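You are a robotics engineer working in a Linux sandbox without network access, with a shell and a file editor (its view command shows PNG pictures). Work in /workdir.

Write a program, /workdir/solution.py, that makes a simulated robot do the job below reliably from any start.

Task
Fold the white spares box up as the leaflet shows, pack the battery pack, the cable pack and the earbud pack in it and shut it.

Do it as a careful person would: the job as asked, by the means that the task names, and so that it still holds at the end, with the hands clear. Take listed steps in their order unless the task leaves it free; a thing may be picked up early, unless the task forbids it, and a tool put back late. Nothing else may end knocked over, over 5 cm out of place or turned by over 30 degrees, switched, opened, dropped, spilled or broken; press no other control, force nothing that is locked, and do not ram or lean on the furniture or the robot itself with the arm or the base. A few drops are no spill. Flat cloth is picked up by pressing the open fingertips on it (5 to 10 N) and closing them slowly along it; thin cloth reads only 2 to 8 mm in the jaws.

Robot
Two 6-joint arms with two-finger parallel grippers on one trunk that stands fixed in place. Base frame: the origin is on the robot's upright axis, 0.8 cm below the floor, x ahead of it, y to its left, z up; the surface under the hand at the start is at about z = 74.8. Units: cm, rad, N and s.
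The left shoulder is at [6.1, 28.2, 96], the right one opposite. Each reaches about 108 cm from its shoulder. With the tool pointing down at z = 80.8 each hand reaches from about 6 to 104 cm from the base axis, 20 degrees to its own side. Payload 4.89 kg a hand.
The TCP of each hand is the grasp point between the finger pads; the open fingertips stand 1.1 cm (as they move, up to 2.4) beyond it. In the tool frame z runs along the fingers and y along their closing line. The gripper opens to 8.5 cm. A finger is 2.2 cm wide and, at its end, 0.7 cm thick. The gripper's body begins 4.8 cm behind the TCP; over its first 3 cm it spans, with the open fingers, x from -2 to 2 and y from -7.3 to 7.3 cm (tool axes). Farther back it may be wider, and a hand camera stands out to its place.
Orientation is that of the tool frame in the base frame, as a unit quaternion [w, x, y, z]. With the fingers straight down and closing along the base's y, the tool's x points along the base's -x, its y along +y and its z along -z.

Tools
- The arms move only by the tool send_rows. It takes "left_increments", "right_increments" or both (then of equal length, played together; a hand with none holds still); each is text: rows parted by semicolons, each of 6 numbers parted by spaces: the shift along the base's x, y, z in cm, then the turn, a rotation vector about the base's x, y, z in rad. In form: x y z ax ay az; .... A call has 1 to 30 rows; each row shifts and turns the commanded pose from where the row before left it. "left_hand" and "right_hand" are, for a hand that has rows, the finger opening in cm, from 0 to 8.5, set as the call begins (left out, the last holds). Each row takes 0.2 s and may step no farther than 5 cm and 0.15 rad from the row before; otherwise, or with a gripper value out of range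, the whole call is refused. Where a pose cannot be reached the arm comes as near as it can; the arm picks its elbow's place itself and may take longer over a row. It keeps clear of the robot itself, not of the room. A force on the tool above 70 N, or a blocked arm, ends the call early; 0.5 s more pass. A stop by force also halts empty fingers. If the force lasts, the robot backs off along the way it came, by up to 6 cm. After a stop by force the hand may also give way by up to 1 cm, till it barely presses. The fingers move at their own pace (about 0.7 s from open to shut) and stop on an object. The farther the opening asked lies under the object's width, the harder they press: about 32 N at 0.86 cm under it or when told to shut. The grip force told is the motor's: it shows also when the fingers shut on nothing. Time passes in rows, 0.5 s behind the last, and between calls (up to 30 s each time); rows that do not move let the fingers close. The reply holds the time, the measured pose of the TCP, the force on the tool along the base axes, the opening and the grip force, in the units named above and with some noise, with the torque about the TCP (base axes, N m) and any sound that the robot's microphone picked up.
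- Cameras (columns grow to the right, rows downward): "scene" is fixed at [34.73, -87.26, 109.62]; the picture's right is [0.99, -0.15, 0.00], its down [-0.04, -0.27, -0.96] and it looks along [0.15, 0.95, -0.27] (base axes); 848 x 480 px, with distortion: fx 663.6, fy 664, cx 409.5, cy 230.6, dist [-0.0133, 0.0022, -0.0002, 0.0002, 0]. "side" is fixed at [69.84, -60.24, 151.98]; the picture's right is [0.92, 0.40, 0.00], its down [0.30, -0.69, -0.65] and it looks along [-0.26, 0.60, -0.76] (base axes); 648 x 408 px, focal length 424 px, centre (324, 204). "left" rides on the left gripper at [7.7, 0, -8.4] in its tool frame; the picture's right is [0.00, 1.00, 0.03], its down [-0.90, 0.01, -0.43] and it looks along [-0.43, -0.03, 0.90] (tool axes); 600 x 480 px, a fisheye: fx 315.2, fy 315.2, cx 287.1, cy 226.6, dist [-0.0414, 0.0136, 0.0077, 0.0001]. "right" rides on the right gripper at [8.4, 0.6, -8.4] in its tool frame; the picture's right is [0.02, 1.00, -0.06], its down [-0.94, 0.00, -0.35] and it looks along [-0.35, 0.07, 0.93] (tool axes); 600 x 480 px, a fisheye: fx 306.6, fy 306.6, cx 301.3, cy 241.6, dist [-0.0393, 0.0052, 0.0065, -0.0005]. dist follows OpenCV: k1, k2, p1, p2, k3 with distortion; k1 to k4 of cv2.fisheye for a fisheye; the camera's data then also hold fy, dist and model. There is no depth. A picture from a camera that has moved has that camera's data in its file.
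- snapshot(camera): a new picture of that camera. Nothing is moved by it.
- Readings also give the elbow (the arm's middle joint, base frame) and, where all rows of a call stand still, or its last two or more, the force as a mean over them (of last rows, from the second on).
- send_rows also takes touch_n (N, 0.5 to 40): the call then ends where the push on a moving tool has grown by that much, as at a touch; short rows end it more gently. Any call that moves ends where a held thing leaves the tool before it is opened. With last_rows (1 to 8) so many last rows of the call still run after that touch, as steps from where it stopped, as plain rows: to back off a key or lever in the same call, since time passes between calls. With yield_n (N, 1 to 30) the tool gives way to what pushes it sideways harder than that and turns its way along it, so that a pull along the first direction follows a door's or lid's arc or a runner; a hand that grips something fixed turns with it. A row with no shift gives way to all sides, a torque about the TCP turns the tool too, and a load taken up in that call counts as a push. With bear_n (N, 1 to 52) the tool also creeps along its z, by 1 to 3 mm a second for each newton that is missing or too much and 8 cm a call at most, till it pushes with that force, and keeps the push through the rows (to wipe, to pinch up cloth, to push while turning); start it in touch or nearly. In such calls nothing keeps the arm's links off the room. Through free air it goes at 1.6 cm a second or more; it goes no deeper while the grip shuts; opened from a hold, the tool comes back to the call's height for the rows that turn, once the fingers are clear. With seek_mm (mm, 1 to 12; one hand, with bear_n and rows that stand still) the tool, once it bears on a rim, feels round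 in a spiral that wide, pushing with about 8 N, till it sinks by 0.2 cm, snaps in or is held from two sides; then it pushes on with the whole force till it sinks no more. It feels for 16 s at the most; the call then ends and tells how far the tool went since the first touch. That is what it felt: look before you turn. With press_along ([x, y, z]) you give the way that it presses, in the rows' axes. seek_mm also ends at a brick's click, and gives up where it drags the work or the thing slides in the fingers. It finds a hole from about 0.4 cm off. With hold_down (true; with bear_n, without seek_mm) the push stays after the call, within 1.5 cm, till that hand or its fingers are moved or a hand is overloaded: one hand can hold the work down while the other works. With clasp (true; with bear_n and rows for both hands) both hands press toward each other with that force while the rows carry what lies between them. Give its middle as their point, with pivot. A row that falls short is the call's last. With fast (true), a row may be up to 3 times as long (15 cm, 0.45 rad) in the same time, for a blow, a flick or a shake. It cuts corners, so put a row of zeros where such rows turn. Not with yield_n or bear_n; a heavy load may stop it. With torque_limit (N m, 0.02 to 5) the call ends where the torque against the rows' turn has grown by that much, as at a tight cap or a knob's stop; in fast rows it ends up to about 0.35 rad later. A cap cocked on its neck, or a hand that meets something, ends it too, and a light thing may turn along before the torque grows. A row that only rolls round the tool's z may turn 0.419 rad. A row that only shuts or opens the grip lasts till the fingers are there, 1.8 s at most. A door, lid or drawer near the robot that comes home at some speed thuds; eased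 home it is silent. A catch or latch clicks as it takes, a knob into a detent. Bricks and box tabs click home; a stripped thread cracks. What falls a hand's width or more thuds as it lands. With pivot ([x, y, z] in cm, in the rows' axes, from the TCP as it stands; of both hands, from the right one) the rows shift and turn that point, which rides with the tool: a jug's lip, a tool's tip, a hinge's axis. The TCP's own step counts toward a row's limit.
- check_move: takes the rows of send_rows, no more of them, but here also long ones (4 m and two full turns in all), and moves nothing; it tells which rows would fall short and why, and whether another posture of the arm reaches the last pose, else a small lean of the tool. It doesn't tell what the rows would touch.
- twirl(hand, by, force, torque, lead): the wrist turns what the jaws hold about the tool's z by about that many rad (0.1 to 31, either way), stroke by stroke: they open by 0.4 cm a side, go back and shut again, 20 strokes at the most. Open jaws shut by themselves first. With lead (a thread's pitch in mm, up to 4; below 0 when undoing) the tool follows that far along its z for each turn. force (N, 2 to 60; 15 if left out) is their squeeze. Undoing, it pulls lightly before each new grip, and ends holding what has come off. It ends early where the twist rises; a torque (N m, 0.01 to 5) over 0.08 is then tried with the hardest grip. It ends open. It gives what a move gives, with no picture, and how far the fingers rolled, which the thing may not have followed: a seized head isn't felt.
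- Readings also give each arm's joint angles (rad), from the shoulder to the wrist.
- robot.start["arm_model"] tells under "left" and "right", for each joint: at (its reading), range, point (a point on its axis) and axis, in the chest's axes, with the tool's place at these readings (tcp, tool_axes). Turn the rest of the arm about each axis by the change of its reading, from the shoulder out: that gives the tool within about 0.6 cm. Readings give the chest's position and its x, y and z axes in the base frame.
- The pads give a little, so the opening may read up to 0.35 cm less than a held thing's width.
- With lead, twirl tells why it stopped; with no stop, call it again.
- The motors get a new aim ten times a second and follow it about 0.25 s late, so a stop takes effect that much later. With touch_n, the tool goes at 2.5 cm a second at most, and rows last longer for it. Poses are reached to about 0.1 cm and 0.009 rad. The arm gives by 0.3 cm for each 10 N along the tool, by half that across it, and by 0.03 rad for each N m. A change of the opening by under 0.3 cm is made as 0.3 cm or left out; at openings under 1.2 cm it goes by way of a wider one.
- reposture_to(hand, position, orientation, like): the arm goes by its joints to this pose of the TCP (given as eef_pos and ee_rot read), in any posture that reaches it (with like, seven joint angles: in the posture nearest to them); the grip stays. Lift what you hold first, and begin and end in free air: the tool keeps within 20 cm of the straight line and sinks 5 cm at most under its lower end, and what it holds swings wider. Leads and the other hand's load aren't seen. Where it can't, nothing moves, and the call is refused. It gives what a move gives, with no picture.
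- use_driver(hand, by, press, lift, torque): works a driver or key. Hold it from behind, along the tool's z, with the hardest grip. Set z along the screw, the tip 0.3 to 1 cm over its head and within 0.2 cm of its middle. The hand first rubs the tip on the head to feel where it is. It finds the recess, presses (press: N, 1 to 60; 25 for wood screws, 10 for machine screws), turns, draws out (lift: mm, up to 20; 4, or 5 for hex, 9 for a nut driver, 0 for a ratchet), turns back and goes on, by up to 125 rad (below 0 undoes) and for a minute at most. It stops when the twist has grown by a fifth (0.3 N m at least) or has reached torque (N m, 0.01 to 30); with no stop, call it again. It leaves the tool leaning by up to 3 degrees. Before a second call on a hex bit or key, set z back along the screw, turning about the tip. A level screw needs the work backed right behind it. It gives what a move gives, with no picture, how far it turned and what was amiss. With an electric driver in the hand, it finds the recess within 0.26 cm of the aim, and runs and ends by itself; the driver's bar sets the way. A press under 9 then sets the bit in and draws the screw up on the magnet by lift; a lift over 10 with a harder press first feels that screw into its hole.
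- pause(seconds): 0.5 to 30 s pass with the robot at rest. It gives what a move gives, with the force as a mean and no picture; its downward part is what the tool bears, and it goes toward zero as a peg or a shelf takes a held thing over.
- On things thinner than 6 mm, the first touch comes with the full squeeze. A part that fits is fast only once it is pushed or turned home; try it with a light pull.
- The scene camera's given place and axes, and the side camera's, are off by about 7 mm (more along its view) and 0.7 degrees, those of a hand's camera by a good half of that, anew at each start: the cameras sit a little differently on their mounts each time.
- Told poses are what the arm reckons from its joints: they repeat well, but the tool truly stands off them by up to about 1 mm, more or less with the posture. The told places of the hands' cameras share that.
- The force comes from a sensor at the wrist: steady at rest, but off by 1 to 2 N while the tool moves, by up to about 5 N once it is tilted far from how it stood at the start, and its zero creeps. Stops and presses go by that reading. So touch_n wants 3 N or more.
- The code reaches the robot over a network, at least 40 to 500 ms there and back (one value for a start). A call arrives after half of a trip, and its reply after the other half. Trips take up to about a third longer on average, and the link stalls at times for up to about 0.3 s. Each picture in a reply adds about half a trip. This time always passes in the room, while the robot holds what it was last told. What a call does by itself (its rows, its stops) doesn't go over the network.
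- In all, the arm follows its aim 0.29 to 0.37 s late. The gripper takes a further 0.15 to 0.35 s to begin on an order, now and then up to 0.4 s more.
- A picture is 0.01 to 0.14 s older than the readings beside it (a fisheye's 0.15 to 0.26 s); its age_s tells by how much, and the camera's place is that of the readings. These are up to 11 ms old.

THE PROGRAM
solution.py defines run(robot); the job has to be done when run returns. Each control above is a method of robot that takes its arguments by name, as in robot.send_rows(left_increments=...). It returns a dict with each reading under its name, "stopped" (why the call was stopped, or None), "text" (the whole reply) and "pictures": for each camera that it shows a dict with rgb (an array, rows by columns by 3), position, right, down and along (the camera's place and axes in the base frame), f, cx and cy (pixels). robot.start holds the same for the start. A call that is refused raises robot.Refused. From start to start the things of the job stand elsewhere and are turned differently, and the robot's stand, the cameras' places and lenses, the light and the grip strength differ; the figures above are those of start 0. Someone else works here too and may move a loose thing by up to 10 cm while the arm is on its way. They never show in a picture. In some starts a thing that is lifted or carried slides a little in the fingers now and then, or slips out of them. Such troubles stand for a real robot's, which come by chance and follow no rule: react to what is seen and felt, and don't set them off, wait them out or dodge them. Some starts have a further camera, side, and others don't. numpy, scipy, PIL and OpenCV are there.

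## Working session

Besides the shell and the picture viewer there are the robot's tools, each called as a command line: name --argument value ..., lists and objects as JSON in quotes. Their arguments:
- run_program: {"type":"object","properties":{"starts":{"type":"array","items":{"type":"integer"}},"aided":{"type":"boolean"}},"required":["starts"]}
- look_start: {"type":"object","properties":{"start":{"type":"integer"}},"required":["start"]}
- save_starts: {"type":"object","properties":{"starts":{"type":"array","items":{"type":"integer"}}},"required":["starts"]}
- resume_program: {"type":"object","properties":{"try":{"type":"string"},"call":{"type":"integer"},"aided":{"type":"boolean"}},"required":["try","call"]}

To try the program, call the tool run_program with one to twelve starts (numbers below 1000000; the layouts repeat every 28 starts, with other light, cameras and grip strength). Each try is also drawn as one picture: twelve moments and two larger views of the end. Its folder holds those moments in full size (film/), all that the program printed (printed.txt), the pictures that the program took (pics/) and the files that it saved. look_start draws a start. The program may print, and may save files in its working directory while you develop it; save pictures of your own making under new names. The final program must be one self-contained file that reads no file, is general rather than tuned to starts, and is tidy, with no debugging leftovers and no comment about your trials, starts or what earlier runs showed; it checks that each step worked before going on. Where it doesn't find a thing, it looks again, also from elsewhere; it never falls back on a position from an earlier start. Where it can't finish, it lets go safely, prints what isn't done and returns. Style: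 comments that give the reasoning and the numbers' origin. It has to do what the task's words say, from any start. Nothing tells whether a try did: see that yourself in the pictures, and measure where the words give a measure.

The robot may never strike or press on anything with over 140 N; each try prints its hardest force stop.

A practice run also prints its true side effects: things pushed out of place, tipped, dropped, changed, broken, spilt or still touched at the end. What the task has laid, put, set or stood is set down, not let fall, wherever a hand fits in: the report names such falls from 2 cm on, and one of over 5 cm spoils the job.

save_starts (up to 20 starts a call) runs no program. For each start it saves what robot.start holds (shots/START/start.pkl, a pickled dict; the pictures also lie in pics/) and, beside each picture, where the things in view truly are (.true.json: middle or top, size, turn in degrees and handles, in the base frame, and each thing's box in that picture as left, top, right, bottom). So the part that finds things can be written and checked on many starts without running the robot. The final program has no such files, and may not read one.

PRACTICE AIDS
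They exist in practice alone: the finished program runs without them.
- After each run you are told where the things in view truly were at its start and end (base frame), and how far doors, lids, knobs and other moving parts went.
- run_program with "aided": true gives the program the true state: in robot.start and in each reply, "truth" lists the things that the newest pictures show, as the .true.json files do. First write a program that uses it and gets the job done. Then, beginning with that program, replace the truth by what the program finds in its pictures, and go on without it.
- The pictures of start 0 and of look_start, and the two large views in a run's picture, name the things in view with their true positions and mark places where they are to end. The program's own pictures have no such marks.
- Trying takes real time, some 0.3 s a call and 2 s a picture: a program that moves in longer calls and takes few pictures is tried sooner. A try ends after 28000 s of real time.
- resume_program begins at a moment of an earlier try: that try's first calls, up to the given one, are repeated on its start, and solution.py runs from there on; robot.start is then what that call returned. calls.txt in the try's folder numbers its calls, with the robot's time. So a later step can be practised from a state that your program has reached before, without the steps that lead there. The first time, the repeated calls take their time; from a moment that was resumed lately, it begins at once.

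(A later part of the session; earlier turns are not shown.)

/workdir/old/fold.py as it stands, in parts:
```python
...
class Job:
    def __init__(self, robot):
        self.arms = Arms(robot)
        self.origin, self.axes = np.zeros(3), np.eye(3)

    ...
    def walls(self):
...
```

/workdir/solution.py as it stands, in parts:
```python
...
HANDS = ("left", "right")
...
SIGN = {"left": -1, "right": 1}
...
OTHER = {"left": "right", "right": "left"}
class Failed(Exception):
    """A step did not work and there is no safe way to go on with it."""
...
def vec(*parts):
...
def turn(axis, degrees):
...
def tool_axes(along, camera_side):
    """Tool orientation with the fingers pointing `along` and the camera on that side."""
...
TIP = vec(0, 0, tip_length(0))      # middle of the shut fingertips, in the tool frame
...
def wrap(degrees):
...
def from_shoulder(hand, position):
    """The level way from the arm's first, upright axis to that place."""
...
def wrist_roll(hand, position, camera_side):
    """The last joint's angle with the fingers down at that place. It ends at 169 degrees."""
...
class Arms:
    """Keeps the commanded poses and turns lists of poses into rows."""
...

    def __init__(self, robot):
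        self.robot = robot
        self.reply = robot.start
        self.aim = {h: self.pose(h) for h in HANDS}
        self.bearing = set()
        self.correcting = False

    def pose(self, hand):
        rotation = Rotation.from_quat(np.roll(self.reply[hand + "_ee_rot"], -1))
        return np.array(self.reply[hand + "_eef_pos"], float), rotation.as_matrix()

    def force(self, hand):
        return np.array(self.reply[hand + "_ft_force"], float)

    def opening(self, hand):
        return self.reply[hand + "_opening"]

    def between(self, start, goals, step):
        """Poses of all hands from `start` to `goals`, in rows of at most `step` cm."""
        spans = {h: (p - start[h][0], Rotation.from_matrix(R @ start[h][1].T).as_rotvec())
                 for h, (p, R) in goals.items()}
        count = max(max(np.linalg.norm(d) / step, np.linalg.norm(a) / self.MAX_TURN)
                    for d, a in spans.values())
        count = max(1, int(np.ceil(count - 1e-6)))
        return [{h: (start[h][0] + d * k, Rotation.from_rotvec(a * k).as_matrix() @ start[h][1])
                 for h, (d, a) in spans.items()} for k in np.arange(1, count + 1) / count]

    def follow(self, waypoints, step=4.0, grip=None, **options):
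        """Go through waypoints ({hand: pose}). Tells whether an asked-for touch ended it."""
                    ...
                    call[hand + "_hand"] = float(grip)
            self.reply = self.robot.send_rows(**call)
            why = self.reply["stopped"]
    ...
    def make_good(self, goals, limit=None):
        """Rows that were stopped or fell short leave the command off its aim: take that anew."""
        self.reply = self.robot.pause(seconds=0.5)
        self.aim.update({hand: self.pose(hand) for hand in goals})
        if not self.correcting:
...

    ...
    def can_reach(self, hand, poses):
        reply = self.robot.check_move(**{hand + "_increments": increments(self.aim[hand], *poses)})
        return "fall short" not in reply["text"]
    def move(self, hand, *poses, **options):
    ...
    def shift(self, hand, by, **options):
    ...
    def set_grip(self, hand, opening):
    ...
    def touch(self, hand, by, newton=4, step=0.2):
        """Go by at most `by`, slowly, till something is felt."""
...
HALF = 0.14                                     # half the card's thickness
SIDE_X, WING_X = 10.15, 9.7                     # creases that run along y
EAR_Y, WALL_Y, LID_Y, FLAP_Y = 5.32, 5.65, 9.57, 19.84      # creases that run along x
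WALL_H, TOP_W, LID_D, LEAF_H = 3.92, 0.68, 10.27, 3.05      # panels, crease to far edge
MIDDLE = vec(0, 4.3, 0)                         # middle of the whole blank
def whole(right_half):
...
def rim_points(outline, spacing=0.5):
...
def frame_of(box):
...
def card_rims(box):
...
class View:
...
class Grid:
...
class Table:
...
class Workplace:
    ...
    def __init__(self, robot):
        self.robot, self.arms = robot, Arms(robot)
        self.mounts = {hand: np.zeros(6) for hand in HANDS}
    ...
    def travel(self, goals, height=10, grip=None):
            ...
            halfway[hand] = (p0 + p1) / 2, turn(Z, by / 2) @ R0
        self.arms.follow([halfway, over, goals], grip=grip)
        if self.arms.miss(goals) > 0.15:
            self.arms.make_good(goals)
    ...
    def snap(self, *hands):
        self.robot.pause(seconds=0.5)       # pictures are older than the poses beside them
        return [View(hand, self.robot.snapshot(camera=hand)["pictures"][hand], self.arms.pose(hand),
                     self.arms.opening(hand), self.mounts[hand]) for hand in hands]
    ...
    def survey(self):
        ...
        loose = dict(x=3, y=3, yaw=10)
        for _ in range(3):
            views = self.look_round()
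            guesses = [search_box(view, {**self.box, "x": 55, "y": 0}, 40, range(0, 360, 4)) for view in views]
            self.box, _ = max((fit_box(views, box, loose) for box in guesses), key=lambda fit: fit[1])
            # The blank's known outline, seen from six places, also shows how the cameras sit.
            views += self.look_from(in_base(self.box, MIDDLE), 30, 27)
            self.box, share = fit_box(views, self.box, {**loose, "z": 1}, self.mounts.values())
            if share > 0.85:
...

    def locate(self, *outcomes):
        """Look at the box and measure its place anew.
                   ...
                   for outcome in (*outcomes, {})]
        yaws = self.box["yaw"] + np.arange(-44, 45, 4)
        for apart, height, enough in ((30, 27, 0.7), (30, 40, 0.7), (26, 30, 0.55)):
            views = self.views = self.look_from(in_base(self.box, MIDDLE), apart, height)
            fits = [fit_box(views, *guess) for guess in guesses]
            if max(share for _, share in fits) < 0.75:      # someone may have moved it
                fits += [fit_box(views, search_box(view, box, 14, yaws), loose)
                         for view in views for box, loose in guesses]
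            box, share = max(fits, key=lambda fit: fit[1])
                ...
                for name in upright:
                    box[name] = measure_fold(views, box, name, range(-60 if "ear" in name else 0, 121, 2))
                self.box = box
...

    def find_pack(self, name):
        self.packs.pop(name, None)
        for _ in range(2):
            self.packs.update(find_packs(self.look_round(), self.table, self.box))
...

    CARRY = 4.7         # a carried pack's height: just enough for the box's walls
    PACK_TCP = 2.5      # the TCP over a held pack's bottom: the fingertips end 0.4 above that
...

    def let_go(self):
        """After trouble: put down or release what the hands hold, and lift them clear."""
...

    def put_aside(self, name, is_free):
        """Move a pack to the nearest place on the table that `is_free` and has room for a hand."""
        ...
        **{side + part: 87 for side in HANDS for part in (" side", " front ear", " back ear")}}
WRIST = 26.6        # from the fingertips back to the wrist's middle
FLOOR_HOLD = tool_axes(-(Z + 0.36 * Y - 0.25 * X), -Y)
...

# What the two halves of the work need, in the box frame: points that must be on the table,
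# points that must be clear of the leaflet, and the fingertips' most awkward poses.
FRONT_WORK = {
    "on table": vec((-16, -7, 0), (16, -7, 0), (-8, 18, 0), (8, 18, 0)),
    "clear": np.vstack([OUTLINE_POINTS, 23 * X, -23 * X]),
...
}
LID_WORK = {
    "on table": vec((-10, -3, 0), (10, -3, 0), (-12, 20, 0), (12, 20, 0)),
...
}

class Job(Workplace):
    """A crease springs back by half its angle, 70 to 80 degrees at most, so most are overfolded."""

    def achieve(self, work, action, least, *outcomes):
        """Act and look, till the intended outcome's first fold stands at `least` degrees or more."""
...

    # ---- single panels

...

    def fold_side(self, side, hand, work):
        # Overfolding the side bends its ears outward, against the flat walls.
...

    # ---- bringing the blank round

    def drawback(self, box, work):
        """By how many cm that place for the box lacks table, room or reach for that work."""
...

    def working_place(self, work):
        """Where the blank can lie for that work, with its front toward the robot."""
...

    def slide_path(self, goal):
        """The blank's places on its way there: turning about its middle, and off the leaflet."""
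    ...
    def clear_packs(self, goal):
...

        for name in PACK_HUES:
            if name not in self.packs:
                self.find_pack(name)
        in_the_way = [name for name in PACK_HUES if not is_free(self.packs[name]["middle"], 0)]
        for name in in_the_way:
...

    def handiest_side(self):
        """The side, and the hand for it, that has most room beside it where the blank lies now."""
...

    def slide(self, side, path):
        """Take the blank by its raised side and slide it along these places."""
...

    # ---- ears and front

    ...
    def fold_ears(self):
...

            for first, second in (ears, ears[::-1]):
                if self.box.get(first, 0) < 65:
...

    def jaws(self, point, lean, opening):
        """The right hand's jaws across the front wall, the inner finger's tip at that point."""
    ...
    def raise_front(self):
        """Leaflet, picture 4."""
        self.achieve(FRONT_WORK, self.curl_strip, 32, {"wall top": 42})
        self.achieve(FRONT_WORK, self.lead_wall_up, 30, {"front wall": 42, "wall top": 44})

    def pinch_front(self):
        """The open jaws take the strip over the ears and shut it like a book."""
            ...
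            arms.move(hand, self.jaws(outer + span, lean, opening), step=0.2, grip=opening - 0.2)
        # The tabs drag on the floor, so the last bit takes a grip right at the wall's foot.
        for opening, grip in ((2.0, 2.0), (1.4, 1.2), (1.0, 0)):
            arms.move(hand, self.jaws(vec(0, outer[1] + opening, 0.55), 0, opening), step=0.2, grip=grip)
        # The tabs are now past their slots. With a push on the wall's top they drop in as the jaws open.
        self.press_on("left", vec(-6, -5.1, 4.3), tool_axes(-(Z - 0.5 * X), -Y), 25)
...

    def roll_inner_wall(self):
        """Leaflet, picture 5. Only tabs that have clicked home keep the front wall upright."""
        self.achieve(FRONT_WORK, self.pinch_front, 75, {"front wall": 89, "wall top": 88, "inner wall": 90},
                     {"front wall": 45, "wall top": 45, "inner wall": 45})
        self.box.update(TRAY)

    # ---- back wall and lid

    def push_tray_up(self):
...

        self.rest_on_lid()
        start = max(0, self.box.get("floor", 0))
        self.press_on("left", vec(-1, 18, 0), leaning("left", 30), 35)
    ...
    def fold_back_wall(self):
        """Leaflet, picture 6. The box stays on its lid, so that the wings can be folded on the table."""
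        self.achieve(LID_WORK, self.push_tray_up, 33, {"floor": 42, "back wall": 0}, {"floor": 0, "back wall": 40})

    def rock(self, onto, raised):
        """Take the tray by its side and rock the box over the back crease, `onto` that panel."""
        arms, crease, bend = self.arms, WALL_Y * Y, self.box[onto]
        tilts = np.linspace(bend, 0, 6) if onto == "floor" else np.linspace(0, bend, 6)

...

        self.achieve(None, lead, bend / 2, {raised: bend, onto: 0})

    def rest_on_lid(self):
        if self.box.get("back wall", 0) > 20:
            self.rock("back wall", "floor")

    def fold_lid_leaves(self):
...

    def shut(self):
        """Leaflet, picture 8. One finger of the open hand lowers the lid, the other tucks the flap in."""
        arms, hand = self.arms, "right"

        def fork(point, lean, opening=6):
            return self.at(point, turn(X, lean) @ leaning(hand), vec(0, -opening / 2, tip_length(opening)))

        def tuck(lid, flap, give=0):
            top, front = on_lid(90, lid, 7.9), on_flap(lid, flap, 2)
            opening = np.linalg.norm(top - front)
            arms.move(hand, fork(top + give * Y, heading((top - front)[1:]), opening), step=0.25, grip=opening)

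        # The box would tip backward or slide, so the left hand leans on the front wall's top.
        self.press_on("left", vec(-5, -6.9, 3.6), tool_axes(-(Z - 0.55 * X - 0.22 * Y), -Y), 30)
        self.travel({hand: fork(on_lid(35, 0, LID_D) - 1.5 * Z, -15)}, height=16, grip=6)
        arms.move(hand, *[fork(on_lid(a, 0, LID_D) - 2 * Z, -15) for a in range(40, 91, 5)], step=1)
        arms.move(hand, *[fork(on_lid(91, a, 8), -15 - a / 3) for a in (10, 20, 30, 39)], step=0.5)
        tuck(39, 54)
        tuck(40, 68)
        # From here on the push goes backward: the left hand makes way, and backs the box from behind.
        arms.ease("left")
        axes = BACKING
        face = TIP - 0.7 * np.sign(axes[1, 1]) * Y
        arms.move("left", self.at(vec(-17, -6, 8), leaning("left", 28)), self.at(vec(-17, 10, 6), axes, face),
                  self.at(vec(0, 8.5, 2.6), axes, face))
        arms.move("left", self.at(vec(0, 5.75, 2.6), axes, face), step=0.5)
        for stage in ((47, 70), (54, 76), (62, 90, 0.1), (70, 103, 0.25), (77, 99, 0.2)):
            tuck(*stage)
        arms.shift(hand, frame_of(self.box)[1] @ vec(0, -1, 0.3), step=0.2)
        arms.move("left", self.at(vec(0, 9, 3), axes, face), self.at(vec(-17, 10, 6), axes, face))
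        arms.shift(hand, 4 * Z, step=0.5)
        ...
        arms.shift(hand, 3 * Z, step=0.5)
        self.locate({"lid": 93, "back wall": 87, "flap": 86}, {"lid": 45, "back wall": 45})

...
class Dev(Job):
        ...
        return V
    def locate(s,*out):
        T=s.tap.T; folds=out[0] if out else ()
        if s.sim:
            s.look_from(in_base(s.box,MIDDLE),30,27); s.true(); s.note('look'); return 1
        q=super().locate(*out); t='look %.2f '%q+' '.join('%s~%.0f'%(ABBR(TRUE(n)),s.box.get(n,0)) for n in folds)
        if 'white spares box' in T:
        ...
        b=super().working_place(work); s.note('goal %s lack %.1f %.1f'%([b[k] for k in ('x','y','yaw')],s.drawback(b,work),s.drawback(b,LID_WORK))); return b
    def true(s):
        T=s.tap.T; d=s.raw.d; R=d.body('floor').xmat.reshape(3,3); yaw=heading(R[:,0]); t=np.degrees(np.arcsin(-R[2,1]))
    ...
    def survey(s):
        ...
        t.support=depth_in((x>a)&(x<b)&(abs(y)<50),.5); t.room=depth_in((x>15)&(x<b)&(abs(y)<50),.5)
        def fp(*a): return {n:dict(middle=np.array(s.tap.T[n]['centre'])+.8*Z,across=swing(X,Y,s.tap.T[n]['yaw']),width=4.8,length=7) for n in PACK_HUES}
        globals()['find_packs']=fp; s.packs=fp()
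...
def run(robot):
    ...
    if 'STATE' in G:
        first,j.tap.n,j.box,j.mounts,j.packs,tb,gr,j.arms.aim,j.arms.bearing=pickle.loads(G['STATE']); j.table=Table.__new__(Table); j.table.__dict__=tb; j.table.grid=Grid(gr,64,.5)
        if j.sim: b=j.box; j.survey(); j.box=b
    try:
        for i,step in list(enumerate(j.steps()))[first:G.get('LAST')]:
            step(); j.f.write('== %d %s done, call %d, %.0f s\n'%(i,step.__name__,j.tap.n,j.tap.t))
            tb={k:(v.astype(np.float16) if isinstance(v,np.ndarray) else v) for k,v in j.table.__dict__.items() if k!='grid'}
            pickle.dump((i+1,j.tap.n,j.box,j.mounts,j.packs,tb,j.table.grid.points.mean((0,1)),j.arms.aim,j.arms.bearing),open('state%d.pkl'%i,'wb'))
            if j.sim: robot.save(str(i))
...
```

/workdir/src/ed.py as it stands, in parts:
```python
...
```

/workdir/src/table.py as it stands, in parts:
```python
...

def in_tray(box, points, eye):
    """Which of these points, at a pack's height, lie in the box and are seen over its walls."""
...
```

```bash
cd /workdir/src; python3 - <<'E'
from ed import edit
edit('motion',
('''        self.bearing = set()
''','''        self.bearing = set()
        self.heard = ""
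'''),
('''    def pose(self, hand):
''','''    def ask(self, control, **arguments):
        """Use one of the robot's controls. A sound may come with any reply, so all are read for it."""
        try:
            reply = getattr(self.robot, control)(**arguments)
        except self.robot.Refused as refusal:
            raise Failed(str(refusal))
        self.heard += "".join(re.findall("heard:.*", reply["text"]))
        return reply

    def wait(self, seconds=0.5):
        self.reply = self.ask("pause", seconds=seconds)

    def pose(self, hand):
'''),
('self.robot.send_rows(**call)','self.ask("send_rows", **call)'),
('        self.reply = self.robot.pause(seconds=0.5)\n','        self.wait()\n'),
('self.robot.check_move(**{','self.ask("check_move", **{'))
edit('place',
('self.robot, self.arms = robot, Arms(robot)','self.arms = Arms(robot)'),
('''        self.arms.follow([halfway, over, goals], grip=grip)
''','''        self.arms.follow([halfway, over], grip=grip)
        # The way down is felt, since things may have been moved after the last look.
        if any(over[hand][0][2] > goals[hand][0][2] + 0.1 for hand in goals):
            if self.arms.follow([goals], step=0.5, touch_n=8):
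                raise Failed("something is in the hand's way")
'''),
('        self.robot.pause(seconds=0.5)       # pictures','        self.arms.wait()        # pictures'),
('self.robot.snapshot(camera=hand)','self.arms.ask("snapshot", camera=hand)'),
('    def locate(self, *outcomes):','        yaws = self.box','''    def locate(self, folds=(), *outcomes):
        """Look at the box, and measure its place and those folds' angles anew.

        Each outcome gives angles that the last step may have left it with. The one that is seen
        is taken, or none if the box looks as it did before.
        """
        # Panels that stand upright or lie over others hardly show in the silhouette.
        by_edges = [name for name in folds if name.startswith(HANDS) or name == "lid"]
        loose = {"x": 2, "y": 2, "yaw": 5, **{name: 20 for name in folds if name not in by_edges}}
        guesses = [{**self.box, **outcome} for outcome in (*outcomes, {})]
'''),
('((30, 27, 0.7), (30, 40, 0.7), (26, 30, 0.55))','((30, 27, 0.7), (30, 40, 0.75), (26, 30, 0.6))'),
('fit_box(views, *guess) for guess in guesses','fit_box(views, box, loose) for box in guesses'),
('for view in views for box, loose in guesses','for view in views for box in guesses'),
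('range(-60 if "ear" in name else 0, 121, 2))','range(-60 if "ear" in name else 0, 111, 2))'),
('    CARRY = 4.7 ','    def let_go','''    CARRY = 4.7         # a carried pack's height: low, in case it slips out
    PACK_TCP = 2.5      # the TCP over a held pack's bottom: the fingertips end 0.4 above that

    def hand_for(self, point):
        """The hand on that side of the box, unless its elbow would have to fold too tightly."""
        hand = "left" if point[1] > in_base(self.box, MIDDLE)[1] else "right"
        return hand if np.linalg.norm(from_shoulder(hand, point)) > 29 else OTHER[hand]

    def over_pack(self, pack, side, height):
        """The pose that high over the grip on a pack, with the camera to that side."""
        bottom = self.box["z"] + (HALF if in_tray(self.box, pack["middle"], pack["middle"] + Z) else -HALF)
        return vec(*pack["middle"][:2], bottom + self.PACK_TCP + height), tool_axes(-Z, side)

    def best_grip(self, hand, name, pack):
        """The side for the camera, the pack's size between the jaws, and the room beside each finger."""
        card = card_rims(self.box)[0]
        things = np.vstack([card[card[:, 2] > self.box["z"] + 0.5], [self.table.grid.corner]]
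                           + [pack_rim(other) for key, other in self.packs.items() if key != name])
        heights, grips = things[:, 2] - self.box["z"], []
        for quarter in range(4):
            side, size = turn(Z, 90 * quarter) @ pack["across"], pack["width" if quarter % 2 else "length"]
            ahead, aside, _ = ((things - pack["middle"]) @ tool_axes(-Z, side)).T
            # The fingers' links spread out from 5 cm up, and the camera hangs 9 cm up.
            spread = np.where(heights < 5, size / 2 + 0.6 + 0.1 * heights, 7.3)
            room = np.where(abs(ahead) < 1.8, abs(aside) - spread, 1).min()
            camera, roll = pack["middle"] + 8 * side, abs(wrist_roll(hand, pack["middle"], side))
            camera_room = min(self.table.room_at(camera) - 2,
                              np.where(heights > 8, np.hypot(ahead - 7, aside) - 6, 0).min(),
                              np.hypot(camera[0] - 6, abs(camera[1]) - 30) - 22)      # from either shoulder
            drawback = (roll + 5000 * (roll > 155) - 30 * camera_room + 1000 * (size > pack["width"])
                        + 3000 * np.clip(0.5 - room, 0, 1))
            grips.append((drawback, side, size, np.clip(room / 2, 0.35, 1)))
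        return min(grips, key=lambda grip: grip[0])[1:]

    def holds_pack(self, hand):
        return self.arms.opening(hand) > 3 and self.arms.reply[hand + "_grip_force"] > 7

    def look_at_pack(self, name):
        """Find the pack with a hand that hangs right over it. Returns that hand."""
        for _ in range(5):
            if name not in self.packs:
                self.find_pack(name)
            known = self.packs.pop(name)
            hand = self.hand_for(known["middle"])
            self.park(OTHER[hand])
            self.travel({hand: self.over_pack(known, self.best_grip(hand, name, known)[0], 6)}, height=15, grip=8.5)
            pack = find_packs(self.snap(hand), self.table, self.box).get(name)
            if pack:
                self.packs[name] = pack
                if np.linalg.norm(pack["middle"] - known["middle"]) < 2:
                    return hand
        raise Failed("the %s is not where it was seen" % name)

    def pick_up(self, hand, name):
        """Take the pack that the hand has just looked at. Tells whether it is held across its width."""
        arms, pack = self.arms, self.packs[name]
        side, size, room = self.best_grip(hand, name, pack)
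        turning = side @ arms.aim[hand][1][:, 0] < 0.9
        self.travel({hand: self.over_pack(pack, side, 6)}, height=15 if turning else 0, grip=min(8.5, size + 2 * room))
        arms.touch(hand, -6 * Z, newton=5, step=0.5)
        # The jaws close little by little, so as not to crush the carton.
        for opening in np.arange(min(size + 0.35, arms.opening(hand) - 0.35), size - 1.5, -0.37):
            if arms.reply[hand + "_grip_force"] < 10:
                arms.set_grip(hand, opening)
        arms.shift(hand, self.CARRY * Z, step=1.2)
        if not self.holds_pack(hand):
            raise Failed("it was not taken, or has slipped out")
        return size == pack["width"]

    def set_down(self, hand, highest=np.inf):
        """Lower the held pack till it stands, and let go unless it stands higher than that."""
        arms = self.arms
        if not self.holds_pack(hand):
            raise Failed("it has slipped out")
        arms.touch(hand, (self.PACK_TCP - 0.4 - self.where(hand, 0 * Z)[2]) * Z, step=0.3)
        if self.where(hand, 0 * Z)[2] - self.PACK_TCP > highest:
            return False
        arms.set_grip(hand, min(8.5, arms.opening(hand) + 0.7))
        arms.shift(hand, 5 * Z, step=1)
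        return True

'''.replace('np.clip(room / 2, 0.35, 1)','np.clip(room / 2, 0.35, 1)').replace('abs(aside) - spread, 1).min()','abs(aside) - spread, 2).min()')),
('    def put_aside(self',None,'''    def put_aside(self, hand, name, is_free):
        """Set the pack just taken on the nearest place of the table that `is_free` and has room for a hand."""
        pack, table = self.packs[name], self.table
        places = table.grid.points[::4, ::4][((table.support > 6) & (table.room > 9))[::4, ::4]] + PACK_H * Z
        for place in sorted(places, key=lambda p: np.linalg.norm(p - pack["middle"])):
            if (is_free(place) and 32 < np.linalg.norm(from_shoulder(hand, place)) < 78
                    and all(np.linalg.norm(place - p["middle"]) > 11 for p in self.packs.values() if p is not pack)):
                self.arms.shift(hand, place - pack["middle"], step=2)
                pack["middle"] = place
                break
        self.set_down(hand)
'''))
edit('table',('def in_tray','''def pack_rim(pack):
    corners = np.array(whole([(0.5, -0.5), (0.5, 0.5)])) * (pack["width"], pack["length"])
    return pack["middle"] + rim_points(corners) @ turn(Z, pack["yaw"]).T


def in_tray'''))
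edit('fold',
('# What the two halves','''    "on table": vec((-16''','''FRONT_HOLD = tool_axes(-(Z - 0.55 * X - 0.22 * Y), -Y)

# What each part of the work needs, in the box frame: points that must be on the table, points
# that must be clear of the leaflet, and the fingertips' most awkward poses.
WORK = {}
WORK["front"] = {
'''),
('LID_WORK = {','class Job','''WORK["leaves"] = {
    "on table": vec((-10, -2, 0), (10, -2, 0), (-12, 20, 0), (12, 20, 0)),
    "clear": vec((-22, 15, 0), (22, 15, 0), (-8, 23, 0), (8, 23, 0), (2, 25.5, 0)),
    "left": [(vec(-14, 16, 10), leaning("left"))],
    "right": [(vec(2, 25.5, 10), tool_axes(-Z, -Y))],
}
WORK["lid"] = {
    "on table": vec((-10, -6, 0), (10, -6, 0), (-10, 6, 0), (10, 6, 0)),
    "clear": vec((-17, 15, 0), (0, 23, 0)),
    "left": [(vec(0, 7.5, 3), BACKING)],
    "right": [(vec(0, 14.5, 16), turn(X, -5) @ leaning("right"))],
}


'''),
('    def achieve(self','    # ---- single panels','''    def __init__(self, robot):
        super().__init__(robot)
        self.places = {}            # where the box is to lie for each part of the work
        self.handle = None          # the side by which it is slid

    def attempt(self, what, action):
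        try:
            action()
        except Failed as trouble:
            print("Trouble with the %s: %s" % (what, trouble))
            self.let_go()

    def achieve(self, work, action, least, *outcomes, confirmed=lambda: True):
        """Act and look, till the folds in `least` stand at those angles or more."""
        for _ in range(4):
            if work:
                self.make_room(work)
            self.attempt(" and ".join(least), action)
            self.locate(least, *outcomes)
            if all(self.box[name] >= least[name] for name in least) and confirmed():
                return
            self.packs.update(find_packs(self.views, self.table, self.box))     # one may be in the way now
            self.clear_packs(self.box)
        raise Failed("the %s would not stay folded" % " and ".join(least))

'''),
('    def fold_side(self','    # ---- bringing','''    def fold_side(self, side, hand, work=None):
        # Overfolding the side bends its ears outward, against the flat walls.
        name, hinge = side + " side", SIGN[side] * SIDE_X * X
        self.achieve(work, lambda: self.fold_leaf(name, hand, 0 * X, hinge, WALL_H, 176),
                     {name: 76}, {name: 89, side + " front ear": -41, side + " back ear": -41})

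'''),
('    def drawback(self','    def slide_path','''    def lack(self, box, work):
        """By how many cm that place for the box lacks table, room or reach for that work."""
        support = self.table.support_at(in_base(box, WORK[work]["on table"])).min()
        room = self.table.room_at(in_base(box, WORK[work]["clear"])).min()
        lack = max(0, 2 - support) + max(0, 2 - room)
        for hand in HANDS:
            wrists = in_base(box, [tip - WRIST * axes[:, 2] for tip, axes in WORK[work][hand]])
            # An arm is stretched at 90 cm, and its wrist meets the trunk at x = 10.
            farthest = max(np.linalg.norm(from_shoulder(hand, wrist)) for wrist in wrists)
            lack += max(0, 12 - wrists[:, 0].min(), farthest - 87)
        return lack

    def in_reach(self, box, work):
        return all(self.arms.can_reach(hand, [(in_base(box, tip - axes @ TIP), frame_of(box)[1] @ axes)
                                              for tip, axes in WORK[work][hand]]) for hand in HANDS[::-1])

    def choose_place(self, work):
        """Where the box can lie for that work, and best for the later parts too."""
        def cost(box):
            later = list(WORK)[list(WORK).index(work) + 1:]
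            in_the_way = sum(gap_to_blank(box, pack["middle"]) < 7.5 for pack in self.packs.values())
            return (10 * self.lack(box, work) + sum(self.lack(box, part) for part in later) + 3 * in_the_way
                    + 0.1 * abs(box["x"] - 54) + 0.3 * abs(box["y"]) + 0.2 * abs(box["yaw"] + 95))

        if work != "front" and self.lack(self.box, work) < 0.7 and self.in_reach(self.box, work):
            return dict(self.box)
        # The front is toward the robot; at other angles the two wrists come too near each other.
        places = [{**self.box, "x": x, "y": y, "yaw": yaw} for x in range(34, 76) for y in range(-15, 13, 3)
                  for yaw in range(-109, -87 if work == "front" else -73, 7)]
        for box in sorted(places, key=cost)[:200]:
            if self.in_reach(box, work):
                return box
        raise Failed("there is no place in reach to fold the box")

'''),
('        in_the_way = [name for name','    def handiest_side','''            for _ in range(3):
                if name not in self.packed and not is_free(self.packs[name]["middle"], 0):
                    self.attempt(name, lambda: move(name))
                    self.locate()
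                    self.update_pack(name)

'''),
('''        for name in PACK_HUES:
            if name not in self.packs:
                self.find_pack(name)
''','''        def move(name):
            hand = self.look_at_pack(name)
            self.pick_up(hand, name)
            self.put_aside(hand, name, is_free)

        for name in PACK_HUES:
            if name not in self.packs:
                self.find_pack(name)
'''),
('    def slide(self, side, path):','    # ---- ears and front','''    def slide(self, path):
        """Take the box by its raised side and slide it along these places."""
        arms, handle = self.arms, vec(SIGN[self.handle] * (SIDE_X + 0.1), 0, 2.2 if self.packed else 1.3)
        halfway = path[len(path) // 2]
        spot = in_base(halfway, handle)
        hand = "left" if spot[1] > 0 else "right"
        axes = tool_axes(-Z, min((Y, -Y), key=lambda v: abs(wrist_roll(hand, spot, frame_of(halfway)[1] @ v))))
        self.park(OTHER[hand])
        self.travel({hand: self.at(handle, axes)}, height=14, grip=4.5)
        arms.set_grip(hand, 0)
        if arms.opening(hand) > 0.15:
            arms.move(hand, *[(in_base(box, handle + 0.1 * Z + TIP), frame_of(box)[1] @ axes) for box in path],
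                      step=1.2)
            self.box.update({key: path[-1][key] for key in ("x", "y", "yaw")})
        arms.set_grip(hand, 4.5)

    def make_room(self, work):
        """See to it that the box lies where that work can be done, also if someone has moved it."""
        if work not in self.places:
            self.places[work] = self.choose_place(work)
        goal = self.places[work]
        for _ in range(6):
            by = abs(wrap(goal["yaw"] - self.box["yaw"]))
            if by < 5 and np.hypot(goal["x"] - self.box["x"], goal["y"] - self.box["y"]) < 1.3:
                return
            self.rock("floor", "back wall")
            self.clear_packs(goal)
            path = self.slide_path(goal)
            self.attempt("box", lambda: self.slide(path if by < 110 else path[:len(path) // 2]))    # the wrist's range
            self.locate()
        raise Failed("the box would not slide to its working place")

    def raise_sides(self):
        """Leaflet, picture 2. The first side then is the handle by which the blank is brought round."""
        self.places["front"] = self.choose_place("front")
        self.locate()
        self.clear_packs(self.places["front"])
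        self.handle, hand = self.handiest_side()
        self.fold_side(self.handle, hand)
        self.fold_side(OTHER[self.handle], OTHER[self.handle], "front")

'''),
('            for first, second in (ears','    def jaws','''            self.achieve("front", sweep, dict.fromkeys(ears, 65), dict.fromkeys(ears + [hand + " side"], 84))

'''),
('        self.achieve(FRONT_WORK, self.curl_strip','    def pinch_front','''        self.achieve("front", self.curl_strip, {"wall top": 32}, {"wall top": 42})
        self.achieve("front", self.lead_wall_up, {"front wall": 30}, {"front wall": 42, "wall top": 44})

'''),
('        # The tabs drag on the floor','        # The tabs are now past','''        # The tabs drag on the floor, so the last bit takes a grip right at the wall's foot. Going
        # down presses them on harder; rising a little as the jaws shut eases them.
        arms.move(hand, self.jaws(vec(0, outer[1] + 2, 0.55), 0, 2), step=0.2, grip=2)
        for _ in range(4):
            arms.move(hand, self.jaws(vec(0, outer[1] + 1.2, 0.95), 0, 1.2), step=0.1, grip=0)
            arms.wait(1)
            opening = arms.opening(hand)
            if opening < 1.1:       # three layers of card
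                break
            arms.move(hand, self.jaws(vec(0, outer[1] + opening + 0.3, 0.45), 0, opening + 0.5), step=0.1,
                      grip=opening + 0.5)
'''),
('    def roll_inner_wall(self):','    # ---- back wall','''    def roll_inner_wall(self):
        """Leaflet, picture 5. Tabs that are only wedged keep the wall up too, so they must be heard."""
        self.arms.heard = ""
        self.achieve("front", self.pinch_front, {"front wall": 75}, TRAY,
                     {"front wall": 48, "wall top": 52, "inner wall": 52}, confirmed=lambda: "click" in self.arms.heard)
        self.box.update(TRAY)

'''),
('        self.rest_on_lid()\n        start =','        self.rock("back wall", "floor")\n        start ='),
('self.achieve(LID_WORK, self.push_tray_up, 33, {"floor": 42, "back wall": 0}, {"floor": 0, "back wall": 40})',
 'self.achieve("leaves", self.push_tray_up, {"floor": 33}, ON_LID, ON_FLOOR)'),
('        arms, crease, bend = self.arms, WALL_Y * Y, self.box[onto]\n','        arms, crease, bend = self.arms, WALL_Y * Y, self.box.get(onto, 0)\n'),
('        self.achieve(None, lead, bend / 2','        def fork(point','''        if bend > 15:
            self.achieve(None, lead, {raised: bend / 2}, {raised: bend, onto: 0})

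    def fold_lid_leaves(self):
        """Leaflet, picture 7. The flap is folded less: only its spring keeps the lid shut."""
        for name, hand, hinge, degrees, least, rest in (("left wing", "left", vec(-WING_X, 15.6, 0), 181, 84, 99),
                                                        ("right wing", "right", vec(WING_X, 15.6, 0), 181, 84, 99),
                                                        ("flap", "right", FLAP_Y * Y, 105, 35, 52)):
            def fold():
                self.rock("back wall", "floor")
                self.fold_leaf(name, hand, (15 if name == "flap" else 15.5) * Y, hinge, LEAF_H, degrees)

            self.achieve("leaves", fold, {name: least}, {name: rest}, {name: rest, **ON_FLOOR}, ON_FLOOR)
        self.rock("floor", "back wall")

    # ---- packing and shutting

    def slot_of(self, name, width):
        """The packs lie side by side, within 8.5 cm of the middle, which leaves room for the wings."""
        return vec((list(PACK_HUES).index(name) - 1) * (8.4 - width / 2), 0.2, 0)

    def lies_in_slot(self, name):
        pack = self.packs[name]
        off = in_box(self.box, pack["middle"]) - self.slot_of(name, pack["width"])
        return abs(off[:2]).max() < 1.2 and abs(wrap(4 * (pack["yaw"] - self.box["yaw"]))) < 4 * 15

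    def carry_in(self, name):
        arms, hand = self.arms, self.look_at_pack(name)
        if self.lies_in_slot(name):
            self.packed.add(name)
            return
        across_width = self.pick_up(hand, name)
        axes, (x, _, height) = tool_axes(-Z, -Y), self.where(hand)
        beside = vec(np.copysign(22, x), 0, height)
        if not across_width:        # it lay too near a wall; it is taken anew from the open table
            self.put_aside(hand, name, lambda place: gap_to_blank(self.box, place) > 6
                           and in_box(self.box, place)[1] < 6)
            return
        if abs(x) > SIDE_X:
            self.travel({hand: self.at(beside, axes)}, height=0)
        # It passes the wall with a centimetre to spare, in case it has slid down in the jaws.
        over_slot = self.at(self.slot_of(name, arms.opening(hand) + 0.1) + (height + 0.5) * Z, axes)
        arms.move(hand, (arms.aim[hand][0] + 0.5 * Z, arms.aim[hand][1]), over_slot, step=2)
        if not self.set_down(hand, highest=1.6):
            arms.move(hand, over_slot, self.at(beside + 0.5 * Z, axes), step=2)
            self.set_down(hand)

    def pack_all(self):
        for _ in range(12):
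            self.make_room("lid")
            name = next(name for name in PACK_HUES if name not in self.packed)
            self.attempt(name, lambda: self.carry_in(name))
            self.locate()
            if name not in self.packed:
                self.update_pack(name)
                if self.lies_in_slot(name):
                    self.packed.add(name)
            if len(self.packed) == len(PACK_HUES):
                return
        raise Failed("the %s would not go in" % name)

    def close_lid(self):
        """One finger of the open hand lowers the lid, the other tucks the flap in."""
        arms, hand = self.arms, "right"

'''),
('        self.press_on("left", vec(-5, -6.9, 3.6)','        tuck(39, 54)','''        self.press_on("left", vec(-5, -6.9, 3.6), FRONT_HOLD, 30)
        wall, lid = min(85, self.box["back wall"] - 5), np.clip(self.box.get("lid", 0) - 5, 0, 35)
        self.travel({hand: fork(on_lid(wall, lid, LID_D) - 1.3 * Z, -5)}, height=16, grip=6)
        arms.move(hand, *[fork(on_lid(a, lid, LID_D) - 2 * Z, lean)
                          for a, lean in np.linspace((wall + 5, -6), (90, -15), 11)], step=1)
        arms.move(hand, *[fork(on_lid(91, a, 8), -15 - a / 3) for a in (10, 20, 30, 39) if a > lid], step=0.5)
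'''),
('self.at(vec(0, 8.5, 2.6), axes, face))','self.at(vec(0, 7.5, 2.6), axes, face))'),
('self.at(vec(0, 9, 3), axes, face)','self.at(vec(0, 7.5, 3), axes, face)'),
('        self.locate({"lid": 93',None,'''
    def shut(self):
        """Leaflet, picture 8. A lid that is not tucked in springs open again before the look."""
        self.achieve("lid", self.close_lid, {"lid": 86}, {"back wall": 87, "lid": 94, "flap": 86},
                     {"back wall": 45, "lid": 45, "flap": 52}, confirmed=lambda: self.box["back wall"] > 80)

    def steps(self):
        return [("finding the box and the packs", self.survey),
                ("raising the sides", self.raise_sides),
                ("folding the ears in", self.fold_ears),
                ("raising the front wall", self.raise_front),
                ("rolling the inner wall in", self.roll_inner_wall),
                ("raising the back wall", self.fold_back_wall),
                ("folding the lid's wings and flap", self.fold_lid_leaves),
                ("packing the box", self.pack_all),
                ("shutting the lid", self.shut)]


def run(robot):
    job = Job(robot)
    steps = job.steps()
    try:
        while steps:
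            steps[0][1]()
            del steps[0]
        print("The box is folded, packed and shut.")        # the last look has left the hands clear
    except Failed as trouble:
        print("Stopped: %s. Not done: %s." % (trouble, ", ".join(what for what, _ in steps)))
        job.let_go()
'''),
('''        self.handle = None          # the side by which it is slid
''','''        self.handle = None          # the side by which it is slid
        self.packed = set()
'''),
('WRIST = 26.6 ','''ON_LID, ON_FLOOR = {"floor": 42, "back wall": 0}, {"floor": 0, "back wall": 40}      # its two ways to rest
WRIST = 26.6 '''),
)
edit('place',('    def find_pack(self, name):\n','''    def update_pack(self, name):
        """Take the pack's place from the last look at the box, or else search for it."""
        self.packs.pop(name, None)
        self.packs.update(find_packs(self.views, self.table, self.box))
        if name not in self.packs:
            self.find_pack(name)

    def find_pack(self, name):
'''),('''        self.packs.pop(name, None)
        for _ in range(2):''','''        for _ in range(2):'''))
edit('aid',
('    def locate(s,*out):\n        T=s.tap.T; folds=out[0] if out else ()','    def locate(s,folds=(),*out):\n        T=s.tap.T'),
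('locate(*out)','locate(folds,*out)'),
('    def working_place','    def true(s)','''    def choose_place(s,work):
        b=super().choose_place(work); s.note('goal %s %d,%d/%d lack %.1f'%(work,b['x'],b['y'],wrap(b['yaw']),s.lack(b,work))); return b
'''),
('for i,step in list','for i,(_,step) in list'),
('j.arms.aim,j.arms.bearing=pickle.loads(G[\'STATE\']);','j.arms.aim,j.arms.bearing,*more=pickle.loads(G[\'STATE\']); j.places,j.handle,j.packed=more or ({"front":dict(j.box)},"right",set(PACK_HUES) if first>7 else set());'),
('j.arms.aim,j.arms.bearing),open','j.arms.aim,j.arms.bearing,j.places,j.handle,j.packed),open'),
("width=4.8,length=7)","yaw=s.tap.T[n]['yaw'],width=4.8,length=7)"))
E
cd ..; ./mk; cat > /tmp/a.py <<'E'
import pickle,glob
exec(open('/workdir/solution.py').read())
for d in sorted(glob.glob('/workdir/runs/03[1-6]*/state0.pkl')):
    j=Job.__new__(Job); _,_,j.box,_,j.packs,tb,gr,*_=pickle.load(open(d,'rb')); j.table=Table.__new__(Table); j.table.__dict__=tb; j.table.grid=Grid(gr,64,.5); j.in_reach=lambda *a:True
    if d[14:17] in('031','032'): continue
    print(d[14:26],end=' ')
    for w in WORK:
        j.box=b=j.choose_place(w); print(w,b['x'],b['y'],b['yaw'],'%.1f'%j.lack(b,w),'sup %.1f'%j.table.support_at(in_base(b,WORK[w]['on table'])).min(),end=' | ')
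    print()
E
python3 /tmp/a.py & python3 src/local.py "box=(44,-13,27)" foot=65 "STRIP=(22,65)" | awk '!s[$5$6$7]++' | head -30; grep -E '^== 8|FAIL|PRINT' loc/log.txt; wait
```

```text
033_start1/s front 54 -3 -95 0.0 sup 4.3 | leaves 54 -3 -95 0.0 sup 10.1 | lid 54 -3 -95 0.0 sup 6.0 | 
033_start10/ front 67 -3 -88 0.0 sup 2.2 | leaves 63 0 -109 0.0 sup 2.6 | lid 64 0 -95 0.0 sup 2.0 | 
033_start5/s front 41 12 -102 0.6 sup 6.9 | leaves 36 0 -95 0.0 sup 7.4 | lid 36 0 -95 0.0 sup 6.7 | 
036_start0/s front 44 0 -95 0.0 sup 7.0 | leaves 44 0 -95 0.0 sup 4.5 | lid 44 0 -95 0.0 sup 12.8 | 
036_start15/ front 66 0 -95 0.0 sup 2.5 | leaves 60 -3 -95 0.0 sup 2.1 | lid 64 0 -95 0.0 sup 2.6 | 
036_start16/ front 68 -6 -88 0.0 sup 2.5 | leaves 63 -15 -88 0.0 sup 2.5 | lid 66 -6 -81 0.0 sup 2.0 | 
036_start20/ front 42 0 -95 0.0 sup 8.0 | leaves 41 0 -95 0.0 sup 6.5 | lid 41 0 -95 0.0 sup 15.5 | 
036_start26/ front 38 0 -88 4.0 sup 6.5 | leaves 35 -6 -95 0.0 sup 6.5 | lid 35 -6 -95 0.0 sup 10.0 | 
036_start5/s front 41 12 -109 0.5 sup 6.5 | leaves 36 0 -95 0.0 sup 7.4 | lid 36 0 -95 0.0 sup 6.8 | 
Trouble with the earbud pack: it was not taken, or has slipped out
FAILED the front wall would not stay folded
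sim 520s wall 160s
  WARN after ('186 travel', 'hands') (1.48, ('left fol1', 'right plug'))
  WARN after ('188 travel', 'hands') (1.41, ('left link12', 'right plug'))
  WARN after ('189 press_on', 'hands') (1.3, ('left link12', 'right plug'))
  WARN after ('190 press_on', 'hands') (1.4, ('left link12', 'right plug'))
  WARN after ('192 pinch_front', 'hands') (1.46, ('left link11', 'right plug'))
  WARN after ('193 look_from', 'hands') (1.39, ('left link12', 'right plug'))
  WARN after ('218 press_on', 'hands') (1.29, ('left link12', 'right plug'))
  WARN after ('219 press_on', 'hands') (1.34, ('left link12', 'right plug'))
  WARN after ('248 press_on', 'hands') (1.35, ('left link12', 'right plug'))
  WARN after ('279 pinch_front', 'hands') (1.38, ('left link12', 'right plug'))
PRINT Trouble with the earbud pack: it was not taken, or has slipped out
282 FAILED the front wall would not stay folded  
PRINT FAILED the front wall would not stay folded
```

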